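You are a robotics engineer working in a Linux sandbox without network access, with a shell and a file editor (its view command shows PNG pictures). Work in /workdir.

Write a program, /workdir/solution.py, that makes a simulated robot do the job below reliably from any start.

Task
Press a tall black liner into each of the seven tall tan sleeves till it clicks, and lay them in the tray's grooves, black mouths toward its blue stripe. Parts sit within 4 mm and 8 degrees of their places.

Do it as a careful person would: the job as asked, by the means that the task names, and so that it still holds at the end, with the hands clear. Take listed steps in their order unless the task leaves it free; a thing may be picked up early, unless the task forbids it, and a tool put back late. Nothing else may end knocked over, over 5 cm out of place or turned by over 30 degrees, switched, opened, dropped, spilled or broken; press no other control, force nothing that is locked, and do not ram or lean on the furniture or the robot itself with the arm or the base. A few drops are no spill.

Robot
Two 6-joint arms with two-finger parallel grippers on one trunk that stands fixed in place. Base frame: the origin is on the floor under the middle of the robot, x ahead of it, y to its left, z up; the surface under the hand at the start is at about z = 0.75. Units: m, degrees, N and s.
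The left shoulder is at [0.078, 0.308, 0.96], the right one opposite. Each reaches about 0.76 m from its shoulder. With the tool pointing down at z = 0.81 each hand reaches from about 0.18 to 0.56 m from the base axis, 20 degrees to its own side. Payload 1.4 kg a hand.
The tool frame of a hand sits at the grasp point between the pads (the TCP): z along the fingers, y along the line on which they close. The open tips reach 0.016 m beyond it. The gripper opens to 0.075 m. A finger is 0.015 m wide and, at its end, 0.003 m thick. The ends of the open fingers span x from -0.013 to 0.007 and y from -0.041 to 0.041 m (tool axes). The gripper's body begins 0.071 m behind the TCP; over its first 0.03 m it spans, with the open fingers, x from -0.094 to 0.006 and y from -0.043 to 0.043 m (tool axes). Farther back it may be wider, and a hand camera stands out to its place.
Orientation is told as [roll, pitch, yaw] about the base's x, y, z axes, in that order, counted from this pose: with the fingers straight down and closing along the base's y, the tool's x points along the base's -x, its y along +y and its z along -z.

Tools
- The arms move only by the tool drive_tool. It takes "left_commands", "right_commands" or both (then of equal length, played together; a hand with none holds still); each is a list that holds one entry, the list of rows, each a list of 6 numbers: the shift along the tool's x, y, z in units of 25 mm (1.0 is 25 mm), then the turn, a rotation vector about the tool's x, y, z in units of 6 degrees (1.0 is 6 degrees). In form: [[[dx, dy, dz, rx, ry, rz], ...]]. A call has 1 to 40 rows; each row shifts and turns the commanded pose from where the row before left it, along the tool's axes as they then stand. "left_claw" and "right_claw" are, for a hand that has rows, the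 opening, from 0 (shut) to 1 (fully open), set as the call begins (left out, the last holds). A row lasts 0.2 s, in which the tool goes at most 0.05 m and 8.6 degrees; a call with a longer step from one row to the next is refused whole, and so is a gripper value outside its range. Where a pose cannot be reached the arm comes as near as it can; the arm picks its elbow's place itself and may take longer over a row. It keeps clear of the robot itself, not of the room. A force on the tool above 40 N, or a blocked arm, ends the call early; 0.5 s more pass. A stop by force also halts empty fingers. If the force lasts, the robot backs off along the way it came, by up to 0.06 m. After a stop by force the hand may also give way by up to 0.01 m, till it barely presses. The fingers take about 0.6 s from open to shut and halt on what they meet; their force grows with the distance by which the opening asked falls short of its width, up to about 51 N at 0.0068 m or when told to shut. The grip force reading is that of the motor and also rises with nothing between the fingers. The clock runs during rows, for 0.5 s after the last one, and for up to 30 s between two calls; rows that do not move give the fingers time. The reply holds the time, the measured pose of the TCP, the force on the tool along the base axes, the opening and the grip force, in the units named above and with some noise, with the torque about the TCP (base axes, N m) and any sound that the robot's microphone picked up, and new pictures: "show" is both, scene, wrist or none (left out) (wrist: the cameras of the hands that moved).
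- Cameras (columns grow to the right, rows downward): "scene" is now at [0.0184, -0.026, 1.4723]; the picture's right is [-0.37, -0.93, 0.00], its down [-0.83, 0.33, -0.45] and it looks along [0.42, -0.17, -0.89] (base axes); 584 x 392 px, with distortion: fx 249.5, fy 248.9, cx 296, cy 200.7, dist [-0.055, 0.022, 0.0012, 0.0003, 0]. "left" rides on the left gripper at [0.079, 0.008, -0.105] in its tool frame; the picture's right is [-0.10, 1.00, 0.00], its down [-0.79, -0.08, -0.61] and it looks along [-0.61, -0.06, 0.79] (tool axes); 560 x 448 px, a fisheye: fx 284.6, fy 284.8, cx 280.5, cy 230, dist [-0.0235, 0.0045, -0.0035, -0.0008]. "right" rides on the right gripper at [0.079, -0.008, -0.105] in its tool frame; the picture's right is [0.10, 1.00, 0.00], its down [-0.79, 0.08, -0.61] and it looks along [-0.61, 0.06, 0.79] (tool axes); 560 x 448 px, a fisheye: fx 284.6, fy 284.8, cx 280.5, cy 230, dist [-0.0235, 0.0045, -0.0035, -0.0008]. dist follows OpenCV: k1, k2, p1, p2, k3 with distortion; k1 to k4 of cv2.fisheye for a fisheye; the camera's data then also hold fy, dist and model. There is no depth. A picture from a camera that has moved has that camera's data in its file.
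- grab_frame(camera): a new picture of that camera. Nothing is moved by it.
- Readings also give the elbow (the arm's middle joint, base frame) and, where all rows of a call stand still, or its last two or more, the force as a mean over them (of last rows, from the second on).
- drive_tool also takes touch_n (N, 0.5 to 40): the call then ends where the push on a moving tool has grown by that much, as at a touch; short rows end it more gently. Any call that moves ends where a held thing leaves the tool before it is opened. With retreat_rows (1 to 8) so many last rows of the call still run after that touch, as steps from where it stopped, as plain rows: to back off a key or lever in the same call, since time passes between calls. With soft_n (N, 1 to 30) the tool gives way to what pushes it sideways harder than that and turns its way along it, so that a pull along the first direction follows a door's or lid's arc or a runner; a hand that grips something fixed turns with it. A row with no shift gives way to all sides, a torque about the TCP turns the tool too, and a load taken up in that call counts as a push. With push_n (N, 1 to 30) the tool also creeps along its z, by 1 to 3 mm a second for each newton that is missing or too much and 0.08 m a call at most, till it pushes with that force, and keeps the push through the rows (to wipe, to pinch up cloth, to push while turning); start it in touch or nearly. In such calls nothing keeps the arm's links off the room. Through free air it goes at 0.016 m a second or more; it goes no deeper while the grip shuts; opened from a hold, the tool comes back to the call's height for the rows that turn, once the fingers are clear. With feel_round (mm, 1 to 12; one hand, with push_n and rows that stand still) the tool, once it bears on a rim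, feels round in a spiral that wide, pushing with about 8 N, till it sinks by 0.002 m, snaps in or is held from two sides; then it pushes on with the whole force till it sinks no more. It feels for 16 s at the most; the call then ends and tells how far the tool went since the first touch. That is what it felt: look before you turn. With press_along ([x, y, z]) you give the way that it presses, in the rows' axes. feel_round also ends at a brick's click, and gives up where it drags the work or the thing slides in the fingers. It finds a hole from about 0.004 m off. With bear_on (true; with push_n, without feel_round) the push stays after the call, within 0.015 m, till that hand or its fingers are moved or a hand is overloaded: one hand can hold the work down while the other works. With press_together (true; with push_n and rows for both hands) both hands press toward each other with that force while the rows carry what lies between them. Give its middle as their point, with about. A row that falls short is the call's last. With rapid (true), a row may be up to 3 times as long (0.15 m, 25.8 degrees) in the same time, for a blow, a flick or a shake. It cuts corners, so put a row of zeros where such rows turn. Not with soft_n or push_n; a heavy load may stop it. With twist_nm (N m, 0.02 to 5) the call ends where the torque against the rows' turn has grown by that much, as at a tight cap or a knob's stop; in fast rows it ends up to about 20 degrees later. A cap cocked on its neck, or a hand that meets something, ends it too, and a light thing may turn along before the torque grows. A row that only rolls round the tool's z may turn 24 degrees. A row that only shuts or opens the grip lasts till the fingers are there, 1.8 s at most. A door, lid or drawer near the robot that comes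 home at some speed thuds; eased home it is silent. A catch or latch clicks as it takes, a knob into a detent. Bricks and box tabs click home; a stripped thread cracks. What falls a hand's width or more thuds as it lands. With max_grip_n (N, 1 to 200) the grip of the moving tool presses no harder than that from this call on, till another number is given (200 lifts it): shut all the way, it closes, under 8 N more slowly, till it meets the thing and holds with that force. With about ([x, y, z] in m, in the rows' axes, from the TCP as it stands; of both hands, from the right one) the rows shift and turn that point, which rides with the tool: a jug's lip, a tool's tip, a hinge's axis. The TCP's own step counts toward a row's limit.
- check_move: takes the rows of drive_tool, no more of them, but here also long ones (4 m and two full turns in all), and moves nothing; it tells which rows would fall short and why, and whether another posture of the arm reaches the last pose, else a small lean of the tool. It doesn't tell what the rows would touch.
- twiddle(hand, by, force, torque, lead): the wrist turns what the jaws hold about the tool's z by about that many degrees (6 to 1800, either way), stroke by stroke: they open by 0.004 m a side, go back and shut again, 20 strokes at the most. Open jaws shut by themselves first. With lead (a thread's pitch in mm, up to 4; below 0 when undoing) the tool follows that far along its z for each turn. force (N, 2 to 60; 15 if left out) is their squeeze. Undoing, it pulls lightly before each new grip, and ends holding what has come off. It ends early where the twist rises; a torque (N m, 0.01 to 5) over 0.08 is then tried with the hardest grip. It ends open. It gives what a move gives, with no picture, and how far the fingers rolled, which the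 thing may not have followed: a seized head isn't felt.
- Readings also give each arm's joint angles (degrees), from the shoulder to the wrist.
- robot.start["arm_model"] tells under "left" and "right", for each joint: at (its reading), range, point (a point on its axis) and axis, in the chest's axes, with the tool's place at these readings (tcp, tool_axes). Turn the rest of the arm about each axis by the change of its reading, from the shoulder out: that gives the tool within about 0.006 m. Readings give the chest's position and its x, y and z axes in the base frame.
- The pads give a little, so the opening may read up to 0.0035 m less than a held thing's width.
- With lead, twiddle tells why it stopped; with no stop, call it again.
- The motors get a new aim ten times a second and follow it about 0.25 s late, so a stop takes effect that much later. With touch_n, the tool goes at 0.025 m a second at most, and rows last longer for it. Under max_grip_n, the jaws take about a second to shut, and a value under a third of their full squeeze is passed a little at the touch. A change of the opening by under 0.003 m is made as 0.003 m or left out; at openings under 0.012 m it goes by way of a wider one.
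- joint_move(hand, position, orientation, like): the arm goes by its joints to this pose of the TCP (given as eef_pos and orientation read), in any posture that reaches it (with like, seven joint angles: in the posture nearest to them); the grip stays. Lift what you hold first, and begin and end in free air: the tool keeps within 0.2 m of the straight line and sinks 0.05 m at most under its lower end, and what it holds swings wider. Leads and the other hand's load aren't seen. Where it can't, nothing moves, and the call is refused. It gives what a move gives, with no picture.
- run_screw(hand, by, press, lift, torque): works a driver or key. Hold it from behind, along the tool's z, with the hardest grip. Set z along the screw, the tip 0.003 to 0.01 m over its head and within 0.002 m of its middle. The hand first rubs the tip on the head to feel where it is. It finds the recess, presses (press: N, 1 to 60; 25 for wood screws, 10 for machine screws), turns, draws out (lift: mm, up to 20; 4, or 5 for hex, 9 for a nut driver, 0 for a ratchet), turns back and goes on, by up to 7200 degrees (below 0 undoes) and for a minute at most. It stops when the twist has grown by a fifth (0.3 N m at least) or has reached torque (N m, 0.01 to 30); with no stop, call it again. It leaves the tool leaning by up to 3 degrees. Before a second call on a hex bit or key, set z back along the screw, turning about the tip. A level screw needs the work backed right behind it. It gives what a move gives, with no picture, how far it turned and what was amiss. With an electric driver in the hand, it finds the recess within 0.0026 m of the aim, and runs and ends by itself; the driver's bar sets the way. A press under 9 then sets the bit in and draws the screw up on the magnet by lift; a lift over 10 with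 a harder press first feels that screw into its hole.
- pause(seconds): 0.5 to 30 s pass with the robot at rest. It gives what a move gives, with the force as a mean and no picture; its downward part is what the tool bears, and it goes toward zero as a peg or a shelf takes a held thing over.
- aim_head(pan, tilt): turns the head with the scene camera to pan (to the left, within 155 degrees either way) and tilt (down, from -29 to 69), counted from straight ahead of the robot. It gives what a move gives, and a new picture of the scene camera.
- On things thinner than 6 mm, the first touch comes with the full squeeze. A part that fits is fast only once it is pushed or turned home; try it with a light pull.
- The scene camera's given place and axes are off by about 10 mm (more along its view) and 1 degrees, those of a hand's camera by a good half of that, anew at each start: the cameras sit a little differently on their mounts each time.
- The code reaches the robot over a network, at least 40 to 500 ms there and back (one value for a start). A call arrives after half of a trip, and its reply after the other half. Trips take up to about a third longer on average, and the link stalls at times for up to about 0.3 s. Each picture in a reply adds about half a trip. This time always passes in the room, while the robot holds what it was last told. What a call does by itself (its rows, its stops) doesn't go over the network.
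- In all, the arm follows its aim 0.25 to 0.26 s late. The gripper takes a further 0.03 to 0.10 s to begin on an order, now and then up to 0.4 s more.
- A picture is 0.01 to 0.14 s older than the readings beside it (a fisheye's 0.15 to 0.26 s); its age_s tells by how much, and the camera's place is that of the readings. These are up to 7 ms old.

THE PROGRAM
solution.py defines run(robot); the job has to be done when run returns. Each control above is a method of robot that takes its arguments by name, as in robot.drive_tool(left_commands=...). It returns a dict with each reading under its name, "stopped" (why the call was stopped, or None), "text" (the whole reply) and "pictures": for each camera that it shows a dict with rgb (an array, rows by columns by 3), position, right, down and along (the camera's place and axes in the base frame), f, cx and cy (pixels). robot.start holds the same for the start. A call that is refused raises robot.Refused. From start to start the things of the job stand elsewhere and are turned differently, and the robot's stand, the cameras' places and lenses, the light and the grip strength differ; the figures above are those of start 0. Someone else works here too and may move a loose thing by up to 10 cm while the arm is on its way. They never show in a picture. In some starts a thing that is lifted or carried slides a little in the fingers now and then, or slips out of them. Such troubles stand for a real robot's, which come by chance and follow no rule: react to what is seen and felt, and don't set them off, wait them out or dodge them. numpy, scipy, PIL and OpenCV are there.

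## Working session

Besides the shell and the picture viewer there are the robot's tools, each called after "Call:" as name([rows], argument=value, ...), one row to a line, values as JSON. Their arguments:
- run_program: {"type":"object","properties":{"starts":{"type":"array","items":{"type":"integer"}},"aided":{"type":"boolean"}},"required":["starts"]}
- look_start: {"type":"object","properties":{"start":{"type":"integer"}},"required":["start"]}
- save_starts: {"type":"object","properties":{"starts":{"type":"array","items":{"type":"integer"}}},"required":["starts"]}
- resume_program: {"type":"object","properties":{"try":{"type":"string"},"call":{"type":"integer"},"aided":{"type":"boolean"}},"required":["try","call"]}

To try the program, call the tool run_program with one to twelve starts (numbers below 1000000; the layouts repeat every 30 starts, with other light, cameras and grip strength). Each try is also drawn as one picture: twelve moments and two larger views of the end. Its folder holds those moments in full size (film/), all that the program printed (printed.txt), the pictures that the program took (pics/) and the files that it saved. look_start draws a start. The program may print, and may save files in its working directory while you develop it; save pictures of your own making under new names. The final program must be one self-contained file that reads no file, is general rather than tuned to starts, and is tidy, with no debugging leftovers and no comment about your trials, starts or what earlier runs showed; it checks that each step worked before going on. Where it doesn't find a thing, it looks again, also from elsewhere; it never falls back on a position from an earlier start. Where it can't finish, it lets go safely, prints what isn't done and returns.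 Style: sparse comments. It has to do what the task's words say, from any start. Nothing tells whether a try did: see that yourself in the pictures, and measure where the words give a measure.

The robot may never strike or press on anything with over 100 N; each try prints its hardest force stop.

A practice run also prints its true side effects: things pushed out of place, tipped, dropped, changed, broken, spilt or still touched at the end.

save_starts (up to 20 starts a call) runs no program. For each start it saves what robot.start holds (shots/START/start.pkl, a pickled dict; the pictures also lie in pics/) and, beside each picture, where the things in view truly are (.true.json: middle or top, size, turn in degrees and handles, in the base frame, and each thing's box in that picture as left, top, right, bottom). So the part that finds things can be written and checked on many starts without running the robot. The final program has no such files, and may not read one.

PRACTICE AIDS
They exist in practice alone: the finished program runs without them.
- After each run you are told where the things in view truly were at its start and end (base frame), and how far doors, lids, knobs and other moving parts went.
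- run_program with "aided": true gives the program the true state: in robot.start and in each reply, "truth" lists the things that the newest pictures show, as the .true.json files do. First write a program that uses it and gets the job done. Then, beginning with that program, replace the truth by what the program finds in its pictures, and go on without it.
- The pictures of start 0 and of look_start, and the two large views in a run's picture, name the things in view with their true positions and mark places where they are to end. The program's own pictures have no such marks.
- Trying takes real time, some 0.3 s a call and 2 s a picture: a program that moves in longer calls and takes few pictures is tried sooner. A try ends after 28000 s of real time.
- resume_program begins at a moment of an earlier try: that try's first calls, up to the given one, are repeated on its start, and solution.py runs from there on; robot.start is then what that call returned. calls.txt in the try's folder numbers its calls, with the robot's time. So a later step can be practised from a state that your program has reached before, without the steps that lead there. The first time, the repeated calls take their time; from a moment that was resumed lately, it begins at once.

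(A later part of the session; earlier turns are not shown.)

```bash
cd /workdir; cat src/m2_parts.py src/m3_room.py
```

```text
# ---------------------------------------------------------------- the parts

class Shape:
    """A solid of revolution. Stations are (place along the axis toward the mouth, radius) in mm; a seam is where
    the colour changes. Lying on the table, its middle is at the height bed and its axis rises by rake."""

    def __init__(self, name, closed_end, sides, bulges, mouth, waist, seams=(), bed=11.5, rake=0):
        self.name, self.waist, self.bed, self.rake = name, waist / 1000, bed / 1000, rake
        self.sides, self.rings = np.array(sides) / 1000, np.array([closed_end, mouth, *seams]) / 1000
        self.bulges = np.array([closed_end, *bulges, mouth]) / 1000
        self.half, self.radius = mouth[0] / 1000, 0.0115

    def outline(self, centre, axis, eye):
        """The points of the silhouette and the seams as seen from eye, their tangents and outward directions."""
        ahead = (eye - centre) @ axis
        aside = eye - centre - ahead * axis
        away, toward = norm(aside), unit(aside)
        s, r = np.vstack([self.sides, self.sides, np.repeat(self.rings, 16, 0)]).T
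        grazing = np.arccos(np.minimum(self.sides[:, 1] / away, 1))
        angle = np.r_[-grazing, grazing, np.tile(np.arange(16) + 0.5, len(self.rings)) * np.pi / 8]
        ring = (np.arange(len(s)) - 2 * len(self.sides)) // 16
        radial = np.cos(angle)[:, None] * toward + np.sin(angle)[:, None] * np.cross(axis, toward)
        facing = np.cos(angle) * away - r
        end_on = abs(ahead) > 2 * away + self.half
        shown = np.where(ring >= 0, end_on | (np.sign(s * (ahead - s)) * facing < -0.25 * away), away > 1.5 * r)
        tangents = np.where(ring[:, None] >= 0, np.cross(axis, radial), axis)
        points = centre + s[:, None] * axis + r[:, None] * radial
        rays = unit(eye - points)
        normal = unit(np.cross(rays, tangents))
        leaving = (ring < 2)[:, None] * radial + ((ring >= 0) * np.sign(s))[:, None] * axis
        outward = normal * np.sign(dot(normal, leaving))[:, None]
        for along, size in self.bulges if abs(ahead) > self.half else ():
            through = points + rays * ((along - s) / (rays @ axis))[:, None] + 0.0003 * outward
            shown &= (np.abs(s - along) < 0.0035) | (norm(through - centre - along * axis) > size + 0.0001)
        shown = np.where(ring == 2, facing > 0.3 * away + 0.012, shown)
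        return points[shown], tangents[shown], outward[shown]

    def likeness(self, view):
        return view.black if self is LINER else view.tan if self is SLEEVE else view.either

    def resting(self, place, axis, floor):
        """A part that stands or lies at this place."""
        if abs(axis[2]) > 0.7:
            return Part(self, np.r_[place[:2], floor + self.half], UP * np.sign(axis[2]))
        return Part(self, np.r_[place[:2], floor + self.bed], unit(axis * [1, 1, 0]) + self.rake * UP)


BAMBOO = np.array([(-25, 11.5), (-19, 11.1), (-13, 10.9), (-7, 10.85), (-1, 11.1), (12, 11.25), (17, 11), (23, 11.5)])
SLEEVE = Shape('sleeve', (-28.8, 11.2), BAMBOO, [(5.5, 11.8)], (29, 11.9), 11.2)
LINER = Shape('liner', (-27.3, 8.6), [(s, 9.5) for s in range(-23, 20, 6)], [], (27.3, 11.3), 9.5, bed=10.5, rake=0.036)
CASE = Shape('case', (-30.3, 11.2), BAMBOO - [1.5, 0], [(4, 11.8), (27.5, 11.9)], (30.3, 11.3), 11.2, [(27.5, 11.6)])
COLLAR = 0.003

FREE = np.array([0.02, 0.02, 0.004, 0.15, 0.15, 0.5])
RESTING = np.array([0.02, 0.02, 0.0004, 0.02, 0.02, 0.5])


class Part:
    """axis points to the mouth; sureness tells how plainly the pictures have shown which end that is."""

    def __init__(self, shape, centre, axis, in_hand=False, sureness=1):
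        self.shape, self.centre, self.axis = shape, np.array(centre, float), unit(axis)
        self.in_hand, self.sureness, self.failures = in_hand, sureness, 0

    def moved(self, T=np.eye(4)):
        return Part(self.shape, turned(T, self.centre) + T[:3, 3], turned(T, self.axis), self.in_hand, self.sureness)

    def take_pose(self, other):
        self.centre, self.axis = other.centre, other.axis

    def at(self, along):
        return self.centre + np.multiply.outer(along, self.axis)

    def stands(self):
        return abs(self.axis[2]) > 0.7

    def hull(self, margin=0):
        ring = carried(frame_of(self.axis), (self.shape.radius + margin) * heading(np.arange(12) * np.pi / 6))
        return np.vstack([self.at(s * (self.shape.half + margin)) + ring for s in (-1, 1)])

    def distance(self, points):
        d = points - self.centre
        along = d @ self.axis
        return outside(np.abs(along) - self.shape.half, np.sqrt(np.abs(dot(d, d) - along ** 2)) - self.shape.radius)

    def marks(self, view, reach, hidden):
        """The outline's points, which are in view, which have an edge near, its pixel, and the normals."""
        points, tangents, outward = self.shape.outline(self.centre, self.axis, view.T[:3, 3])
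        at, normal = view.across(points, tangents, outward)
        mask = view.unmasked if self.in_hand else view.free
        image, likeness = (view.dark, view.black) if self.shape is LINER else (view.warmth, view.tan)
        seen, found, pixel = view.edges(image, at, normal, reach, 1.5, mask, likeness)
        if self.shape is CASE:
            black = (points - self.centre) @ self.axis > CASE.half - 0.001
            _, found[black], pixel[black] = view.edges(view.dark, at[black], normal[black], reach, 1.5, mask, view.either)
        seen &= ~hidden(view, points)
        return points, seen, found & seen, pixel, normal

    def belied(self, view, hidden):
        """At how many points of the outline the picture shows something else within it, or more tan beyond it."""
        points, seen, _, _, normal = self.marks(view, 2, hidden)
        inner, outer = (view.pixels(points) + np.multiply.outer(d, normal) for d in ([-1.5, -3], [2, 3.5]))
        tan = (self.shape is not LINER) & ((points - self.centre) @ self.axis < CASE.half - 0.001)
        lacking = np.where(tan, sample(view.tan, inner), sample(self.shape.likeness(view), inner)).max(0) < 0.3
        excess = (self.shape is not LINER) & (sample(view.tan * view.unmasked, outer).min(0) > 0.6)
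        return np.sum(seen & (lacking | excess))

    def fit(self, views, hidden, doubt=FREE, axes=np.eye(3), reaches=(0.005, 0.003, 0.0015)):
        """Fits the silhouettes. doubt tells how far it may shift along and turn about the given axes.
        Gives the share of the outline that is in view and the share of that which lies on edges."""
        before, x = self.moved(), np.zeros(6)

        def motion(x):
            R = rot(x[..., 3:] @ axes.T)
            return pose(R, before.centre + x[..., :3] @ axes.T - turned(R, before.centre))

        scales = [v.focal[0] / norm(v.T[:3, 3] - self.centre) for v in views]
        for reach in reaches:
            marks = [self.marks(v, max(2, round(reach * s)), hidden) for v, s in zip(views, scales)]
            undo = inverse(motion(x))

            def misfit(x):
                return np.hstack([dot(v.pixels(carried(motion(x) @ undo, points[found])) - pixel[found], normal[found])
                                  / max(1, reach * s / 2)
                                  for v, s, (points, _, found, pixel, normal) in zip(views, scales, marks)])
            for _ in range(2):
                H, g = linearised(misfit, x, 0.7)
                x = x - np.linalg.solve(H + np.diag(doubt ** -2), g + x / doubt ** 2)
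            self.take_pose(before.moved(motion(x)))
        return self.agreement(views, hidden)

    def agreement(self, views, hidden):
        in_view, seen, good = 0, np.zeros(2), np.zeros(2)
        for view in views:
            points, visible, found, pixel, _ = self.marks(view, 3, hidden)
            tolerance = 0.7 + 0.0004 * view.focal[0] / norm(view.T[:3, 3] - self.centre)
            on_end = (np.abs((points - self.centre) @ self.axis) > 0.027).astype(int)
            in_view = max(in_view, visible.mean())
            np.add.at(seen, on_end, visible)
            np.add.at(good, on_end, found & (norm(pixel - view.pixels(points)) < tolerance))
        return in_view, min(good.sum() / max(seen.sum(), 1), (good[1] + 1) / (seen[1] + 1) + 0.25)

    def refit(self, views, hidden, doubt, nudges=(), axes=np.eye(3), least=0.6):
        """Like fit, but where that fails it begins anew from each nudge. Leaves the part alone if none helps."""
        results = []
        for x in np.vstack([np.zeros(6), *nudges]):
            trial = Part(self.shape, self.centre + axes @ x[:3], rot(axes @ x[3:]) @ self.axis, self.in_hand)
            in_view, share = trial.fit(views, hidden, doubt, axes, (0.004, 0.0025, 0.0012))
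            results.append((share * min(1, in_view / 0.35) - 0.05 * x.any(), in_view, share, trial))
            if results[-1][0] > 0.87:
                break
        _, in_view, share, best = max(results, key=lambda result: result[0])
        if in_view > 0.25 and share > least:
            self.take_pose(best)
            return True
        return False

    def end_votes(self, view, hidden, end):
        """Numbers above 0 where this end looks like the mouth, below 0 where it doesn't."""
        shape, face = self.shape, self.at(end * self.shape.half)
        to_eye = unit(view.T[:3, 3] - face)
        sideways, facing = unit(np.cross(self.axis, to_eye)), end * self.axis @ to_eye
        back = np.cross(sideways, self.axis)
        mask = view.unmasked if self.in_hand else view.free

        def shown(image, points):
            lifted = points + 0.002 * to_eye
            clear = (view.values(mask, points) > 0.99).all() and not hidden(view, lifted).any()
            return view.values(image, points) if clear else np.full(len(points), np.nan)

        if shape is LINER:
            for side in (-1, 1):
                ear = self.at(end * 0.0264) + np.outer([0.007, 0.0105, 0.015], side * sideways)
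                inner, middle, outer = shown(view.light, ear)
                if outer > inner + 15:
                    yield (0.45 - np.clip((middle - inner) / (outer - inner), 0, 1)) * 3
        elif shape is CASE:
            spots = face + (0.011 if facing < 0.3 else 0.005) * back - (facing < 0.3) * 0.001 * end * self.axis
            tip, wall = shown(view.warmth, np.array([spots, self.centre + shape.waist * back]))
            if wall > 20 and facing > -0.3:
                yield np.clip(1.8 - 4 * tip / wall, -1, 1)
        elif facing > 0.35:
            rim = face + 0.0103 * (heading(np.arange(8) * np.pi / 4) @ np.array([sideways, back, UP]))
            bore = shown(view.red, face + np.outer([-0.004, 0, 0.004], back)).min()
            wall = shown(view.red, rim if self.stands() else self.at(end * np.array([0.01, 0.02])) + shape.waist * UP)
            if np.isfinite(bore + wall.sum()):
                yield np.clip(((0.9 if self.stands() else 0.5) - bore / np.median(wall)) * 6, -1, 1)

    def mouthiness(self, views, hidden):
        """Above 0 if the pictures show the mouth where it is taken to be, below 0 if at the other end."""
        votes = [end * vote for view in views for end in (-1, 1) for vote in self.end_votes(view, hidden, end)]
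        return np.sum(votes) / (len(votes) + 0.5)

    def orient(self, views, hidden):
        self.sureness = self.mouthiness(views, hidden)
        if self.sureness < 0:
            self.axis, self.sureness = -self.axis, -self.sureness


def outside(*gaps):
    """Signed distance from a box or a cylinder, given the distances beyond its faces."""
    return np.sqrt(sum(np.maximum(g, 0) ** 2 for g in gaps)) + np.minimum(np.maximum.reduce(gaps), 0)


# ---------------------------------------------------------------- the room

CELL, CORNER = 0.003, np.array([0.12, -0.75])
CELLS = CORNER + CELL * np.moveaxis(np.mgrid[:240, :460], 0, -1)
STAND_FRONT, STAND_TOP = 0.166, 0.86
DISH_FLOOR, GROOVE_FLOOR, NEST_FLOOR = TABLE + 0.004, TABLE + 0.004, TABLE + 0.008
GROOVES = 0.044 * np.arange(-3, 4)


def level(z):
    return np.dstack([CELLS, np.broadcast_to(z, CELLS.shape[:2])])


def on_map(image, points):
    uv = (points[..., :2] - CORNER)[..., ::-1] / CELL
    return sample(image, np.clip(uv, 0, np.array(image.shape[::-1]) - 1))


def distances(mask):
    """Signed distance from the edge of a region of the map."""
    inner, outer = (cv2.distanceTransform(m.astype(np.uint8), cv2.DIST_L2, 5) for m in (mask, ~mask))
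    return np.minimum(outer - inner, 1000) * CELL


def opened(mask, size):
    return cv2.morphologyEx(mask.astype(np.uint8), cv2.MORPH_OPEN, np.ones((size, size), np.uint8)) > 0


def oblong(half_x, half_y, yaw, rim):
    """A template that is positive within a rectangle and negative on a rim around it."""
    size = int((np.hypot(half_x, half_y) + 1.5 * rim) / CELL)
    xy = CELL * np.moveaxis(np.mgrid[-size:size + 1, -size:size + 1], 0, -1) @ about(UP, yaw)[:2, :2]
    gap = np.max(np.abs(xy) - [half_x, half_y], -1)
    inner, outer = (gap < 0) & (gap > -2 * rim), (gap > CELL / 2) & (gap < rim)
    return (inner / inner.sum() - outer / outer.sum()).astype(np.float32)


def matches(image, half_x, half_y, yaws, rim):
    scores = np.array([cv2.filter2D(image.astype(np.float32), -1, oblong(half_x, half_y, yaw, rim)) for yaw in yaws])
    return scores.max(0), yaws[scores.argmax(0)]


def peaks(score, least):
    found = np.argwhere((score > least) & (score >= cv2.dilate(score, np.ones((7, 7), np.uint8))))
    return sorted(map(tuple, found), key=lambda cell: -score[cell])[:25]


class Room:
    """What stands on the table. dish is the grey tray that the sleeves come on."""

    def __init__(self):
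        self.tray, self.rack, self.nest = self.fixtures = fixtures()
        self.dish = Fixture((0.12, 0.085), 0.016, [])
        self.parts, self.cases = [], 0
        self.mat = np.zeros(CELLS.shape[:2], np.float32)
        self.clutter = [(distances(CELLS[..., 0] > 0.58), 0.28)]

    def boxes(self, skip=()):
        for fixture in self.fixtures:
            if fixture.where is not None and fixture not in skip:
                yield fixture.frame(), np.r_[fixture.half, 0]
        if self.dish.where is not None:
            for k, side in ((0, -1), (0, 1), (1, -1), (1, 1)):
                half = np.r_[self.dish.half, 0]
                middle, half[k] = side * (half[k] - 0.003) * np.eye(3)[k], 0.004
                yield self.dish.frame() @ pose(p=middle), half
            yield shifted(self.dish.frame(), (DISH_FLOOR - self.dish.top) * UP), np.r_[self.dish.half, 0]

    def distance(self, points, skip=(), clutter=True):
        """From the nearest thing, the robot's stand and the table included."""
        flat = points.reshape(-1, 3)
        d = np.minimum(flat[:, 2] - TABLE, outside(flat[:, 0] - STAND_FRONT - 0.002, flat[:, 2] - STAND_TOP))
        for image, height in self.clutter if clutter else ():
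            d = np.minimum(d, outside(on_map(image, flat), flat[:, 2] - TABLE - height))
        low = flat[:, 2] < TABLE + 0.17
        near, least = flat[low], d[low]
        if len(near):
            lo, hi = near.min(0), near.max(0)
            for T, half in self.boxes(skip):
                x, y, z = carried(inverse(T), near).T
                least = np.minimum(least, outside(np.abs(x) - half[0], np.abs(y) - half[1], z))
            for part in self.parts:
                if part not in skip and np.all((part.centre > lo - 0.08) & (part.centre < hi + 0.08)):
                    least = np.minimum(least, part.distance(near))
        d[low] = least
        return d.reshape(points.shape[:-1])

    def hider(self, *skip):
        """A test for the points that things other than these hide from a view."""
        def hidden(view, points):
            steps = np.r_[0.004:0.03:0.005, 0.03:0.125:0.01][:, None, None]
            return self.distance(points + steps * unit(view.T[:3, 3] - points), skip, False).min(0) < 0.0005
        return hidden

    def within(self, fixture, points, margin=0):
        if fixture.where is None:
            return np.zeros(points.shape[:-1], bool)
        local = turned(inverse(fixture.frame()), points - fixture.frame()[:3, 3])
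        return np.all(np.abs(local[..., :2]) < fixture.half + margin, -1)

    def in_nest(self, part):
        return part.stands() and norm(part.centre[:2] - self.nest.where[:2]) < 0.006

    def seated(self, part):
        local = part.moved(inverse(self.tray.frame()))
        return (part.shape is CASE and np.abs(local.centre[0] - GROOVES).min() < 0.003
                and abs(local.centre[1] + 0.0007) < 0.0028 and -local.axis[1] > np.cos(4.5 * DEG))

    def floor(self, points):
        z = np.where(self.within(self.dish, points), DISH_FLOOR, TABLE)
        z = np.where(self.within(self.rack, points), self.rack.top, z)
        z = np.where(self.within(self.nest, points, -0.02), NEST_FLOOR, z)
        return np.where(self.within(self.tray, points), GROOVE_FLOOR, z)

    def space(self, points):
        """How far points lie within the free mat and away from the parts."""
        return np.min([on_map(self.mat, points)] + [part.distance(points) for part in self.parts], 0)

    def cover(self, view, things):
        """Which pixels show the table around these things."""
        mask = view.free.copy()
        for thing in things:
            if isinstance(thing, Part):
                view.fill(mask, thing.hull(0.0025), 0)
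            elif thing.where is not None:
                rim = thing.points[thing.outline] + 0.004 * thing.outward[thing.outline]
                view.fill(mask, carried(thing.frame(), np.vstack([rim, rim - (thing.top - TABLE) * UP])), 0)
        return mask

    def matted(self, views, z, things):
        """For each cell of the map, how many views show it and how many of them show the blue or green mat."""
        seen, mat = 0, 0
        for view in views:
            uv = view.pixels(level(z))
            rgb, clear = sample(view.rgb, uv), sample(self.cover(view, things), uv) > 0.99
            seen = seen + clear
            mat = mat + (clear & (rgb[..., 0] + 6 < 0.8 * np.max(rgb[..., 1:], -1)))
        return seen, mat

    def find_dish(self, views):
        seen, mat = self.matted(views, TABLE + 0.012, self.fixtures)
        solid = np.where(seen > 0, mat < 0.2 * seen, 0.3)
        score, yaw = matches(solid, *self.dish.half, np.arange(0, 180, 2) * DEG, 0.012)
        best = np.unravel_index(np.argmax(score), score.shape)
        self.dish.where = np.r_[CELLS[best], yaw[best]] if score[best] > 0.55 else None

    def chart(self, views):
        """Maps the free mat and the clutter: what is broad is taken to be tall."""
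        seen, mat = self.matted(views, TABLE, [*self.fixtures, self.dish, *self.parts])
        vacated = np.any([part.distance(level(part.centre[2])) < 0.012 for part in self.parts], 0)
        self.mat = distances(~opened((mat > 0) | vacated & (self.floor(level(TABLE)) == TABLE), 2))
        other = (seen >= 2) & (mat == 0) & (CELLS[..., 0] > 0.21)
        tall = opened(other, 13) | opened((mat == 0) & (CELLS[..., 0] > 0.56), 35)
        self.clutter = [(distances(tall), 0.28), (distances(opened(other, 3)), 0.014)]

    def fused(self, views, shape, z):
        total, seen = 0, 0
        for view in views:
            points = level(z)
            uv = view.pixels(points)
            weight = (sample(view.free, uv) > 0.99) * np.maximum(unit(view.T[:3, 3] - points)[..., 2] - 0.3, 0)
            total, seen = total + weight * sample(shape.likeness(view), uv), seen + weight
        return (total / np.maximum(seen, 0.1)) ** 2

    def guesses(self, views, shape):
        floor = self.floor(level(TABLE))
        lying = floor + shape.bed
        score, yaw = matches(self.fused(views, shape, lying), shape.half, shape.waist, np.arange(0, 180, 10) * DEG, 0.008)
        for cell in peaks(score, 0.3):
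            yield Part(shape, np.r_[CELLS[cell], lying[cell]], heading(yaw[cell]))
        column = np.minimum(*(self.fused(views, shape, floor + shape.half + dz) for dz in (-0.018, 0.018)))
        for cell in peaks(matches(column, 0.009, 0.009, np.zeros(1), 0.008)[0], 0.35):
            yield Part(shape, np.r_[CELLS[cell], floor[cell] + shape.half], UP)

    def measure(self, part, views):
        """Fits a part freely, then as if it stood or lay flat if that does as well. Gives the share that fits."""
        hidden, reaches = self.hider(part), (0.003, 0.0015)
        in_view, share = part.fit(views, hidden, FREE if len(views) > 1 else RESTING, reaches=reaches)
        flat = part.shape.resting(part.centre, part.axis, self.floor(part.centre))
        flat_share = flat.fit(views, hidden, RESTING, reaches=reaches)[1]
        if flat_share > share - 0.07:
            part.centre, part.axis, share = flat.centre, flat.axis, flat_share
        return share if in_view > 0.3 and part.hull()[:, 2].min() > TABLE - 0.004 else 0

    def seek(self, views, shape):
        """Parts of this shape that the views show and that aren't known yet, the best first."""
        fits = []
        for part in self.guesses(views, shape):
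            chosen = best_views(views, part)
            if chosen and self.is_new(part):
                in_view, share = part.fit(chosen, self.hider(), FREE if len(chosen) > 2 else RESTING)
                if in_view > 0.5 and share > 0.5:
                    fits.append((share, part, chosen))
        for _, part, chosen in sorted(fits, key=lambda fit: -fit[0]):
            if self.is_new(part):
                yield part, chosen

    def take_stock(self, views, held):
        """Checks the known parts against the views and seeks the others. Tells whether all are accounted for."""
        def count(*shapes):
            return sum(part.shape in shapes for part in self.parts) + (held in shapes)

        self.find_dish(views)
        for part in list(self.parts):
            chosen = best_views(views, part)
            if chosen and part.agreement(chosen, self.hider(part))[0] > 0.5 and self.measure(part, chosen) < 0.65:
                self.parts.remove(part)
        for shape in (SLEEVE, LINER):
            for part, chosen in self.seek(views, shape):
                if count(shape, CASE) >= WANTED:
                    break
                if shape is SLEEVE and count(CASE) < self.cases:
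                    part = self.as_case(part, chosen) or part
                part.orient(chosen, self.hider())
                if self.measure(part, chosen) > 0.7:
                    self.parts.append(part)
        self.chart(views)
        return count(SLEEVE, CASE) == count(LINER, CASE) == WANTED

    def as_case(self, sleeve, views):
        """The case that this tan thing is, if it has a black collar."""
        trials = [Part(CASE, sleeve.at(end * COLLAR / 2), end * sleeve.axis) for end in (-1, 1)]
        collars = [np.mean([vote for view in views for vote in case.end_votes(view, self.hider(), 1)] or [0])
                   for case in trials]
        return trials[np.argmax(collars)] if max(collars) > 0.2 else None

    def is_new(self, part):
        return all(other.distance(part.at(np.array([-0.015, 0, 0.015]))).min() > 0.002 for other in self.parts)


def best_views(views, part, count=5):
    box = part.at(np.linspace(-0.03, 0.03, 5))
    showing = [v for v in views if v.sees(box).mean() > 0.5 and norm(v.T[:3, 3] - part.centre) < 0.6]
    return sorted(showing, key=lambda v: norm(v.T[:3, 3] - part.centre) / v.sees(box).mean())[:count]
```

```bash
cd /workdir; cat src/m4_arm.py src/m5_look.py src/m6_hand.py
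```

```text
# ---------------------------------------------------------------- moving an arm

JAW = 0.075
HOVER = 0.045
BACKLASH = np.array([0.17, 0.32, 0.17, 0.17, 0.35, 0.1]) * DEG


def finger_points():
    """Points on one finger's surface, y counted from its inner face."""
    rows = []
    for z in (16, 12, 8, 4, 0, -5, -10, -17, -24, -31, -40, -50, -62):
        back = np.interp(-z, [-16, 0, 30, 38, 45, 50], [-4, -19, -46, -62, -80, -96])
        thick = np.interp(-z, [-16, 0, 10, 20, 30, 55], [3, 5.7, 7.5, 11, 16, 25])
        rows += [(x, thick, z) for x in np.linspace(back, 7, int(np.ceil((7 - back) / 13)) + 1)] + [(back, 0, z), (7, 0, z)]
    return np.array(rows) / 1000


FINGER = finger_points()
HOUSING = np.vstack([np.c_[grid([-88, -58, -28, 2], [-37, -12, 12, 37], [-72, -84]), np.full(32, 9)],
                     [[-83, y, -97, 15] for y in (-15, 15)], [[-44, 0, z, 34] for z in (-110, -138, -166)],
                     [[x, 0, -115, 12] for x in (5, 25, 45, 65)]]) / 1000


def rest_rows(count):
    return [[0.0] * 6] * count


class Arm(ArmModel):
    """held is the part between the fingers, in the tool's frame, and width the opening with which it was taken."""

    def __init__(self, robot, side, room, sounds):
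        super().__init__(robot.start, side)
        self.robot, self.room, self.sounds, self.reply = robot, room, sounds, robot.start
        self.other, self.held, self.width = None, None, 0
        self.slack, self.lag = np.zeros((2, 6))

    def joints(self):
        q, rest = self.readings(self.reply)
        return backward(forward(q) @ rest)[0]

    def opening(self):
        return self.reply[self.side + '_opening']

    def tool(self):
        q, rest = self.readings(self.reply)
        return self.true_pose(q + self.slack) @ rest

    def links(self, q):
        """Spheres round the arm above the hand."""
        elbow, pitch, wrist, _ = chain(q + self.bent(q, self.errors))
        ends = np.stack([0 * elbow, elbow, pitch, wrist[..., :3, 3]], -2)
        centres = np.array([np.interp(np.r_[0.4:2:0.17, 2, 2.5], range(4), w) for w in np.eye(4)]).T @ ends
        return carried(self.shoulder @ twist(self.errors[:6]), centres), np.full(centres.shape[-2], 0.045)

    def hand(self, opening):
        """Spheres round the hand, in the tool's frame; the fingertips get the least margin."""
        fingers = np.vstack([on_finger(FINGER, opening, side) for side in (-1, 1)])
        lens = self.mount()[:3, 3] - 0.004 * self.mount()[:3, 2]
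        return np.vstack([fingers, HOUSING[:, :3], lens]), np.r_[0.0016 - 0.04 * fingers[:, 2], HOUSING[:, 3], 0.021]

    def bulk(self):
        """A few large spheres round the whole arm as it stands."""
        centres, radii = self.links(self.joints())
        hand = np.array([[0, 0, -5, 45], [-15, 0, -55, 62], [-65, 0, -70, 60], [-44, 0, -125, 42], [-44, 0, -170, 42],
                         [30, 0, -115, 22], [60, 0, -115, 22], [86, 0, -114, 26]]) / 1000
        return np.vstack([centres, carried(self.tool(), hand[:, :3])]), np.r_[radii, hand[:, 3]]

    def pieces(self):
        """Convex sets of points that cover the arm as it stands."""
        ball = unit(grid(*[[-1, 0.01, 1]] * 3))
        housing = grid([-0.097, 0.011], [-0.046, 0.046], [-0.063, -0.095])
        centres, radii = self.bulk()
        far = norm(centres - self.tool()[:3, 3]) > 0.11
        return ([carried(self.tool(), piece) for piece in [*finger_pieces(self.opening()), housing]]
                + [centre + radius * ball for centre, radius in zip(centres[far], radii[far])])

    def gaps(self, q, opening, skip=(), load=None, other=True):
        """For each posture, how far each sphere of the arm is from touching something."""
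        points, radii = self.hand(opening)
        if load:
            points = np.vstack([points, load.at(np.linspace(-1, 1, 5) * (load.shape.half - 0.008))])
            radii = np.r_[radii, np.full(5, 0.012)]
        hand, (links, thick) = carried(self.true_pose(q), points), self.links(q)
        spheres = np.concatenate([hand, links], -2)
        gaps = self.room.distance(spheres, skip)
        as_read = carried(self.shoulder @ forward(q), points)
        pedestal = outside(np.hypot(hand[..., 0] - 0.06, np.abs(hand[..., 1]) - 0.3) - 0.06, hand[..., 2] - 1.01)
        stand = outside(as_read[..., 0] - STAND_FRONT, as_read[..., 2] - STAND_TOP)
        gaps[..., :len(points)] = np.minimum(gaps[..., :len(points)], np.minimum(stand - 0.002, pedestal))
        if other:
            centres, sizes = self.other.bulk()
            coarse = spheres[..., ::3, :]
            gaps[..., ::3] = np.minimum(gaps[..., ::3], np.min(norm(coarse[..., None, :] - centres) - sizes, -1) - 0.01)
        return gaps - np.r_[radii, thick]

    def strain(self, T):
        """Joint angles for tool poses, and a cost that grows toward the limits of the arm."""
        q, spare = self.joints_for(T)
        room = np.minimum(q - LOWEST, HIGHEST - q) - np.array([2, 2, 2, 2.5, 8, 3]) * DEG
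        cost = 0.5 * np.exp(-np.maximum(room, 0) / (6 * DEG)).sum(-1) + np.exp(-np.maximum(spare, 0) / 0.012)
        return q, np.where((room.min(-1) > 0) & (spare > 0.005), cost, np.inf)

    def appraise(self, T, opening, skip=(), rise=HOVER):
        """What it costs to take up these tool poses from above; infinite where that can't be done."""
        q, cost = self.strain(T)
        cost = (cost + self.strain(shifted(T, rise * UP))[1]) / 2
        corners = carried(T, np.array([[-0.096, 0, -0.05], [0.086, 0, -0.114], [-0.044, 0, -0.166]]))
        ok = np.isfinite(cost) & (corners[..., 2].min(-1) > TABLE + 0.005)
        gaps = self.gaps(q[ok], opening, skip, other=False)
        crowding = np.exp(-np.maximum(gaps, 0) / 0.003).sum(-1)
        cost[ok] += np.where(gaps.min(-1, initial=1) > 0, 0.3 * np.log1p(crowding) + 0.3 * crowding.clip(0, 50) ** 0.5, np.inf)
        return np.where(ok, cost, np.inf)

    def call(self, rows, claw=None, **options):
        if claw is not None:
            options[self.side + '_claw'] = float(np.clip(claw / JAW, 0, 1))
        self.reply = self.other.reply = self.robot.drive_tool(**{self.side + '_commands': [rows]}, **options)
        self.sounds.update(str(self.reply.get('heard', '')).replace(',', ' ').split())
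        for arm in (self, self.other):
            if arm.held and arm.opening() < arm.width - 0.006:
                name, arm.held = arm.held.shape.name, None
                raise Trouble(f'the {name} slipped out of the {arm.side} hand')
        if self.reply['stopped']:
            raise Trouble(f'the {self.side} arm was stopped: {self.reply["stopped"]}')

    def run(self, poses, rest=0, show='none', **options):
        """Moves the commanded pose by the steps between these poses."""
        steps = inverse(poses[:-1]) @ poses[1:]
        rows = np.c_[steps[:, :3, 3] / 0.025, rotvec(steps[:, :3, :3]) / (6 * DEG)].tolist() + rest_rows(rest)
        for k in range(0, len(rows), 40):
            self.call(rows[k:k + 40], show=show if k + 40 >= len(rows) else 'none', **options)

    def follow(self, way, pace=1.0, **options):
        """Runs through joint angles, easing in and out and making up for the joints' play."""
        way = np.vstack([self.joints(), way])
        fine = np.linspace(0, len(way) - 1, 16 * len(way))
        dense = np.stack([np.interp(fine, range(len(way)), w) for w in way.T], 1)
        steps = inverse(forward(dense[:-1])) @ forward(dense[1:])
        effort = np.r_[0, np.cumsum(np.maximum(norm(steps[:, :3, 3]) / 0.04, norm(rotvec(steps[:, :3, :3])) / (7.5 * DEG)))]
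        count = int(np.ceil(1.6 * effort[-1] / pace + 1e-6))
        marks = effort[-1] * (1 - np.cos(np.pi * np.arange(1, count + 1) / count)) / 2
        aims = np.stack([np.interp(np.r_[0, marks], effort, d) for d in dense.T], 1)
        lags = [self.lag]
        for step in np.diff(aims, axis=0):
            lags.append(np.clip(lags[-1] + step, -BACKLASH, BACKLASH))
        self.lag = lags[-1]
        self.run(forward(aims + lags), **options)

    def line(self, T, pace=0.5, **options):
        poses = between(self.tool(), T, np.linspace(0, 1, 6)[1:])
        self.follow(self.joints_for(poses)[0] - self.slack, pace, **options)

    def off(self, T):
        return T[:3, 3] - self.tool()[:3, 3]

    def route(self, goal, opening, rng):
        """Joint angles that lead to the goal clear of everything."""
        start = self.joints()

        def raised(q, rise):
            return np.clip(self.joints_for(shifted(self.true_pose(q), rise * UP))[0], LOWEST + 0.02, HIGHEST - 0.02)

        def judge(way):
            way = np.array([start, *way, goal])
            length = norm(np.diff(way, axis=0) * [0.45, 0.4, 0.3, 0.2, 0.15, 0.08])
            marks, covered = np.linspace(0, length.sum(), int(length.sum() / 0.012) + 3), np.r_[0, np.cumsum(length)]
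            gap = self.gaps(np.stack([np.interp(marks, covered, w) for w in way.T], 1), opening, load=self.held).min(-1)
            wanted = np.minimum(0.02, np.minimum(gap[0] + 0.25 * marks, gap[-1] + 0.25 * marks[::-1]))
            if gap.min() < min(0.002, gap[0] - 0.001, gap[-1] - 0.001):
                return np.inf, 1
            lack = np.maximum(wanted - gap - 0.002, 0).max()
            return length.sum() + 60 * lack, lack

        ways = [[]] + [[raised(start, a), raised(goal, b)] for a, b in ((0.03, 0.03), (0.06, 0.06), (0.11, 0.11))]
        best = np.inf, None
        for k in range(60):
            if k < len(ways):
                way = ways[k]
            else:
                middle = (start + goal) / 2 + rng.normal([0, -0.3, 0, 0, 0, 0], 0.25)
                way = [raised(start, rng.uniform(0.01, 0.1)), np.clip(middle, LOWEST + 0.1, HIGHEST - 0.1),
                       raised(goal, rng.uniform(0.01, 0.1))]
            cost, lack = judge(way)
            if cost < best[0]:
                best = cost, way
            if lack < 0.001 or (k > 15 and best[1] is not None):
                break
        if best[1] is None:
            raise Trouble(f'no clear way for the {self.side} arm')
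        return [*best[1], goal]


# ---------------------------------------------------------------- looking around

BENCH = grid(np.arange(0.17, 0.72, 0.06), np.arange(-0.54, 0.37, 0.06), [TABLE])


class Team:
    """Both arms, the room and the ways to keep the picture of it true."""

    def __init__(self, robot):
        self.rng, self.refused = np.random.default_rng(0), robot.Refused
        self.room, self.sounds = Room(), set()
        self.right, self.left = self.arms = [Arm(robot, side, self.room, self.sounds) for side in ('right', 'left')]
        self.right.other, self.left.other = self.left, self.right
        self.calibration = Calibration(self.arms, self.room)

    def move(self, arm, q, claw=None, pace=1.0, look=False):
        arm.slack = np.zeros(6)
        way = arm.route(q, max(arm.opening(), claw or 0), self.rng)
        arm.follow(way, pace, claw=claw, **({'rest': 2, 'show': 'wrist'} if look else {}))

    def park(self, arm):
        q = np.array([25 * arm.sign, -12, 8, 78, 0, 0]) * DEG
        if norm(arm.joints() - q) > 0.15:
            self.move(arm, q)

    def travel(self, arm, q, **options):
        self.park(arm.other)
        self.move(arm, q, **options)

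    def picture(self, arm):
        if arm.side not in arm.reply['pictures']:
            arm.call(rest_rows(2), show='wrist')
        loads = [a.held.moved(a.tool()).hull(0.0015) for a in self.arms if a.held]
        view = View(arm, arm.reply, arm.other.pieces(), loads)
        arm.reply = dict(arm.reply, pictures={})
        return view

    def look(self, arm):
        """Takes a picture and corrects the arm's and the fixtures' places by it."""
        view, calibration = self.picture(arm), self.calibration
        for fixture in calibration.known():
            slots = calibration.slots(fixture)
            calibration.covariance[slots, slots] += fixture.loose * np.array([0.0003, 0.0003, 0.001]) ** 2
        frames = {f: f.frame() for f in calibration.known()}
        riders = [part for part in self.room.parts if self.room.within(self.room.tray, part.centre)]
        lost = [f for f in calibration.locate(view) if not calibration.find(f, view)]
        calibration.solve([view], keep=True)
        arm.slack = view.slack
        view.changed = lost + [f for f, T in frames.items() if np.abs((f.frame() - T)[:3] * [0.1, 0.1, 0, 1]).max() > 0.004]
        for part in riders:
            part.take_pose(part.moved(self.room.tray.frame() @ inverse(frames[self.room.tray])))
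        note('look', arm.side, {self.room.fixtures.index(f): int(m[0].sum()) for f, m in view.marks.items()}, view.slack / DEG, 'lost' * len(lost))
        return view

    def in_sight(self, arm, q, points):
        """How well the camera shows each point from each posture, from 0 to 1."""
        tool = arm.true_pose(q)
        eye = carried(tool, arm.mount()[None, :3, 3])
        x, y, z = np.moveaxis(carried(inverse(tool), points) - arm.mount()[:3, 3], -1, 0)
        far = norm(points - eye)
        rays = eye - points
        inside = (x < 0.1 * z) & (x > -0.55 * z) & (np.abs(y) < 0.68 * far)
        inside &= points[:, 0] + rays[..., 0] / rays[..., 2] * (STAND_TOP - TABLE) > STAND_FRONT
        return inside * np.clip((rays[..., 2] / far - 0.45) * 4, 0, 1) * np.minimum(0.3 / far, 1)

    def vantage(self, arm, points, weights, curiosity=0):
        """A posture, clear of everything, from which the camera shows the weighted points."""
        low, high = np.array([[-70, -25, -55, -10, -50, -105], [35, 65, 45, 83, 50, 105]]) * DEG
        q = self.rng.uniform(low, high, (12000, 6)) * [arm.sign, 1, 1, 1, 1, 1]
        tool = arm.true_pose(q)
        q = q[(tool[:, 2, 2] < -0.55) & (tool[:, 2, 3] > TABLE + 0.11) & (tool[:, 2, 3] < TABLE + 0.33)]
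        gain = self.in_sight(arm, q, points) @ weights / np.sum(weights)
        gain -= 0.03 * norm((q - arm.joints()) * [1.5, 1, 1, 0.7, 0.7, 0.5])
        if curiosity:
            corners = [carried(f.frame(), grid(*np.outer(f.half, [-1, 1]), [0])) for f in self.calibration.known()]
            held = self.in_sight(arm, q, np.vstack(corners)).clip(0, 0.5).mean(-1) * 2
            q, gain = q[held > 0.5], (gain + 0.3 * held)[held > 0.5]
            doubt = self.calibration.doubt(arm, q)
            gain += curiosity * (np.log(doubt) - 2 * np.log(np.maximum(doubt, 0.012)))
        for some in np.array_split(q[np.argsort(-gain)][:600], 12):
            clear = arm.gaps(some, JAW, load=arm.held, other=False).min(-1, initial=1) > 0.035
            if clear.any():
                return some[clear][0]
        raise Trouble(f'no place for the {arm.side} arm to look from')

    def calibrate(self):
        """Learns the arms' errors from a round of pictures, and gives these."""
        for fixture in self.room.fixtures:
            fixture.where = None
        self.calibration = calibration = Calibration(self.arms, self.room)
        views, seen = [], np.zeros(len(BENCH))
        for arm in self.arms:
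            arm.errors = np.zeros(len(ARM_DOUBT))
            error = inverse(arm.nominal_mount) @ calibration.find_fingers(View(arm, arm.robot.start))
            arm.errors[12:18] = np.r_[error[:3, 3], rotvec(error[:3, :3])]
        for arm in self.arms:
            count = 0
            for _ in range(20):
                lacking = [f for f in self.room.fixtures if f.where is None]
                if count >= 8 and not lacking:
                    break
                weights = 0.35 ** seen
                if lacking:
                    weights = (weights + 0.08) * (np.abs(BENCH[:, 1] + 0.08) < 0.3) * (BENCH[:, 0] < 0.57)
                q = self.vantage(arm, BENCH, weights, 0 if lacking else 0.25)
                self.travel(arm, q, claw=JAW if count < 2 else 0.055, look=True)
                view = self.picture(arm)
                seen += self.in_sight(arm, q, BENCH)
                if count < 3:
                    calibration.find_fingers(view)
                for fixture in calibration.locate(view, views):
                    calibration.find(fixture, view, views)
                for fixture in lacking:
                    if view.marks or not calibration.known() and fixture.loose:
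                        calibration.find(fixture, view, views, (1,) if view.marks else (0.88, 1, 1.12))
                if view.marks:
                    views.append(view)
                    count += 1
            else:
                raise Trouble('the tray, the rack and the nest could not be made out')
        for view in views:
            result = calibration.mark(view, 2, calibration.known())
            calibration.mark(view, 3, [f for f, (_, share) in result.items() if share > 0.7])
        calibration.solve(views, keep=True)
        calibration.pin()
        return views


# ---------------------------------------------------------------- grips and places

SPREADS = 0.012, 0.007
ROLLS = np.array([0, -7, 7, -15, 15, -24, 24, -33, 33]) * DEG
TURNS = np.arange(0, 360, 10) * DEG
TILT = 16 * DEG
REGRASP = 2.5


def side_grip(slant, flip, along, depth):
    """The tool's pose in a part's frame. slant is 0 from the mouth and 90 from the side; with flip 1 the camera
    is on the mouth's side; the fingertips lie at along and reach depth beyond the axis."""
    z = -np.array([np.sin(slant * DEG), 0, np.cos(slant * DEG)])
    R = np.stack([np.cross(flip * EY, z), flip * EY, z], 1)
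    tips = FINGER_END[::2] @ R.T
    return pose(R, [-depth - tips[:, 0].min(), 0, along - tips[:, 2].mean()])


def on_pad(grip, points):
    x, _, z = carried(inverse(grip), points).T
    return (x < 0.007) & (z < 0.016) & (x - z > -0.02)


class Grips:
    """Tool poses in a part's frame, what each costs, and the width between the fingers."""

    def __init__(self, poses, costs, width):
        self.poses, self.costs, self.width = np.array(poses), np.array(costs), width


def grips_for(shape, tight):
    depth = 0.003 if tight else 0.0045 if shape is CASE else 0.0065
    spine, flange = grid([0], [0], np.arange(-0.026, 0.0261, 0.001)), grid([-0.007, 0, 0.007], [0], [0.023, 0.027])
    poses, costs = [], []
    for slant, flip, along in grid([0, 15, 30, 45, 52, 60, 70, 80, 90, 100, 110, 120, 130, 150], [-1, 1], [-0.01, 0.007, 0.016]):
        grip = side_grip(slant, flip, along, depth)
        contact = on_pad(grip, spine).sum()
        if contact > 4 and not (shape is LINER and on_pad(grip, flange).any() and 30 < slant):
            poses.append(grip)
            costs.append(np.exp(-contact / 8) + 15 * abs(along))
    ends = [pose(np.stack([np.cross(flip * UP, -EX), flip * UP, -EX], 1), [0.016 - depth, 0.0015 * flip, 0]) for flip in (-1, 1)]
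    return Grips(poses, costs, 2 * shape.waist), Grips(ends, [1.2, 1.2], 2 * shape.half)


def grip_of(held):
    y = np.cross(held.axis, -UP) if abs(held.axis[1]) > 0.7 else EY - held.axis[1] * held.axis
    y = unit(y) * (1 if np.cross(y, held.axis)[2] < 0 else -1)
    return inverse(pose(np.stack([np.cross(y, held.axis), y, held.axis], 1), held.centre))


def nearest_stance(part, grip, T):
    """The tool pose for this grip whose turn about the part's axis is most like T's."""
    frame = frame_of(part.axis, part.centre)
    M = (inverse(frame) @ T @ inverse(grip))[:2, :2]
    return frame @ pose(about(UP, np.arctan2(M[1, 0] - M[0, 1], M[0, 0] + M[1, 1]))) @ grip


def tipped(T, pivot, angle):
    """Tool poses turned about their own y, through a point."""
    R = rot(angle * T[..., :3, 1])
    return pose(R, pivot - turned(R, pivot)) @ T


class Place:
    """Where a part can go. With a fixture it is given in that one's frame; depth is that of a hole."""

    def __init__(self, part, fixture=None, depth=0):
        self.local, self.fixture, self.depth = part, fixture, depth

    def part(self):
        return self.local.moved(self.fixture.frame() if self.fixture else np.eye(4))


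class Planner(Team):
    def rate(self, arm, parts, grips, spread=SPREADS[0], depth=0, rolls=ROLLS):
        """For each of these parts, which all stand or all lie, and each grip: the best stance and its cost."""
        turns = TURNS if parts[0].stands() else rolls
        frames = np.array([frame_of(part.axis, part.centre) for part in parts])
        T = frames[:, None, None] @ pose(about(UP, turns)) @ grips.poses[:, None]
        opening, skip = min(grips.width + spread, JAW), parts[:1]
        cost = arm.appraise(T, opening, skip) + (not parts[0].stands()) * np.abs(turns)
        steepness = unit(turned(T, arm.mount()[:3, 3]))[..., 2]
        cost += (2 if depth else 0.5) * (1 - steepness)
        if depth:
            ok = np.isfinite(cost) & (np.abs(T[..., 2, 1]) < 0.3)
            entries = self.entries(arm, T[ok], parts[0], depth, opening)
            cost[ok] += entries.min(0, initial=np.inf) / 2 + 2 * np.exp(-arm.joints_for(T[ok])[1] / 0.03)
            cost[~ok] = np.inf
        best = cost.argmin(-1)[..., None]
        return np.take_along_axis(cost, best, -1)[..., 0], np.take_along_axis(T, best[..., None, None], 2)[:, :, 0]

    def entries(self, arm, T, part, depth, opening):
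        """The costs of coming into a hole tilted the one way and the other."""
        tip = part.at(-part.shape.half)
        return np.array([arm.appraise(shifted(tipped(T, tip, angle), (depth - 0.006) * UP), opening, rise=0.035)
                         for angle in (-TILT, TILT)])

    def rate_places(self, arm, places, grips):
        if not places:
            return np.zeros((0, len(grips.poses))), np.zeros((0, len(grips.poses), 4, 4))
        return self.rate(arm, [place.part() for place in places], grips, 0.009, places[0].depth, ROLLS[:3])

    def layovers(self, shape, standing):
        """Free places on the mat, those for lying and those for standing along given axes, with what each costs."""
        room, lying, upright = self.room, [], []
        points = grid(np.arange(0.24, 0.6, 0.012), np.arange(-0.5, 0.4, 0.012), [TABLE + 0.012])
        space = room.space(points)
        score = np.where(space > 0.026, np.minimum(space, 0.06) - 0.08 * norm(points[:, :2] - room.nest.where[:2]), -np.inf)
        for _ in range(14):
            if np.isinf(score.max()):
                break
            spot = points[np.argmax(score)]
            score[norm(points - spot) < 0.055] = -np.inf
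            lying += [shape.resting(spot, axis, TABLE) for axis in heading(TURNS[::2])]
            upright += [shape.resting(spot, axis, TABLE) for axis in standing]
        for parts in (lying, upright):
            space = np.array([room.space(part.at(np.array([-0.02, 0, 0.02]))).min() for part in parts])
            if np.any(space > 0.024):
                yield [part for part, s in zip(parts, space) if s > 0.024], np.exp((0.024 - space[space > 0.024]) / 0.012)

    def detours(self, shape, places):
        """Layovers from which the places can be reached, with the costs of the rest of the way from each."""
        families = [(arm, grips, grips.costs + self.rate_places(arm, places, grips)[0].min(0, initial=np.inf))
                    for arm in self.arms for grips in grips_for(shape, False)]
        for parts, cost in self.layovers(shape, [UP] * (shape is SLEEVE)):
            onward = np.full(len(parts), 30.0)
            for arm, grips, final in families:
                useful = np.argsort(final)[:min(10, np.isfinite(final).sum())]
                if len(useful):
                    some = Grips(grips.poses[useful], final[useful], grips.width)
                    onward = np.minimum(onward, np.min(self.rate(arm, parts, some, rolls=ROLLS[:1])[0] + some.costs, 1))
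            best = np.argsort(onward + cost)[:6 if parts[0].stands() else 50]
            yield [parts[k] for k in best], (onward + cost)[best] + REGRASP

    def ways(self, arm, grips, places, detours):
        """For each grip, the cheapest place or layover that it reaches: cost, place and stance."""
        options = [(places, *self.rate_places(arm, places, grips))]
        for parts, onward in detours:
            cost, T = self.rate(arm, parts, grips, 0.009, rolls=ROLLS[:1])
            options.append(([Place(part) for part in parts], cost + onward[:, None], T))
        where = [place for option in options for place in option[0]]
        cost, T = (np.concatenate([option[k] for option in options]) for k in (1, 2))
        return [(cost[k, g], where[k], T[k, g]) for g, k in enumerate(cost.argmin(0))]

    def choose(self, parts, places):
        """The part, arm and grip with which one of the places is best reached."""
        detours, plans = list(self.detours(parts[0].shape, places)), []
        for tight, spread in enumerate(SPREADS):
            for arm in self.arms:
                for grips in grips_for(parts[0].shape, tight):
                    rated = [self.rate(arm, [part], grips, spread) for part in parts]
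                    cost = np.array([cost[0] + grips.costs + part.failures * self.rng.uniform(0.5, 3, len(grips.costs))
                                     for part, (cost, _) in zip(parts, rated)])
                    useful = np.flatnonzero(np.isfinite(cost.min(0)))
                    if len(useful):
                        ways = self.ways(arm, Grips(grips.poses[useful], 0, grips.width), places, detours)
                        for g, k, (onward, _, _) in zip(useful, cost.argmin(0)[useful], ways):
                            plans.append((cost[k, g] + onward + 3 * tight,
                                          (arm, parts[k], grips.poses[g], rated[k][1][0, g], grips.width, spread)))
            if plans and min(cost for cost, _ in plans) < 15:
                break
        cost, plan = min(plans, key=lambda plan: plan[0], default=(np.inf, None))
        if np.isinf(cost):
            raise Trouble(f'no {parts[0].shape.name} can be reached')
        return cost, plan
```

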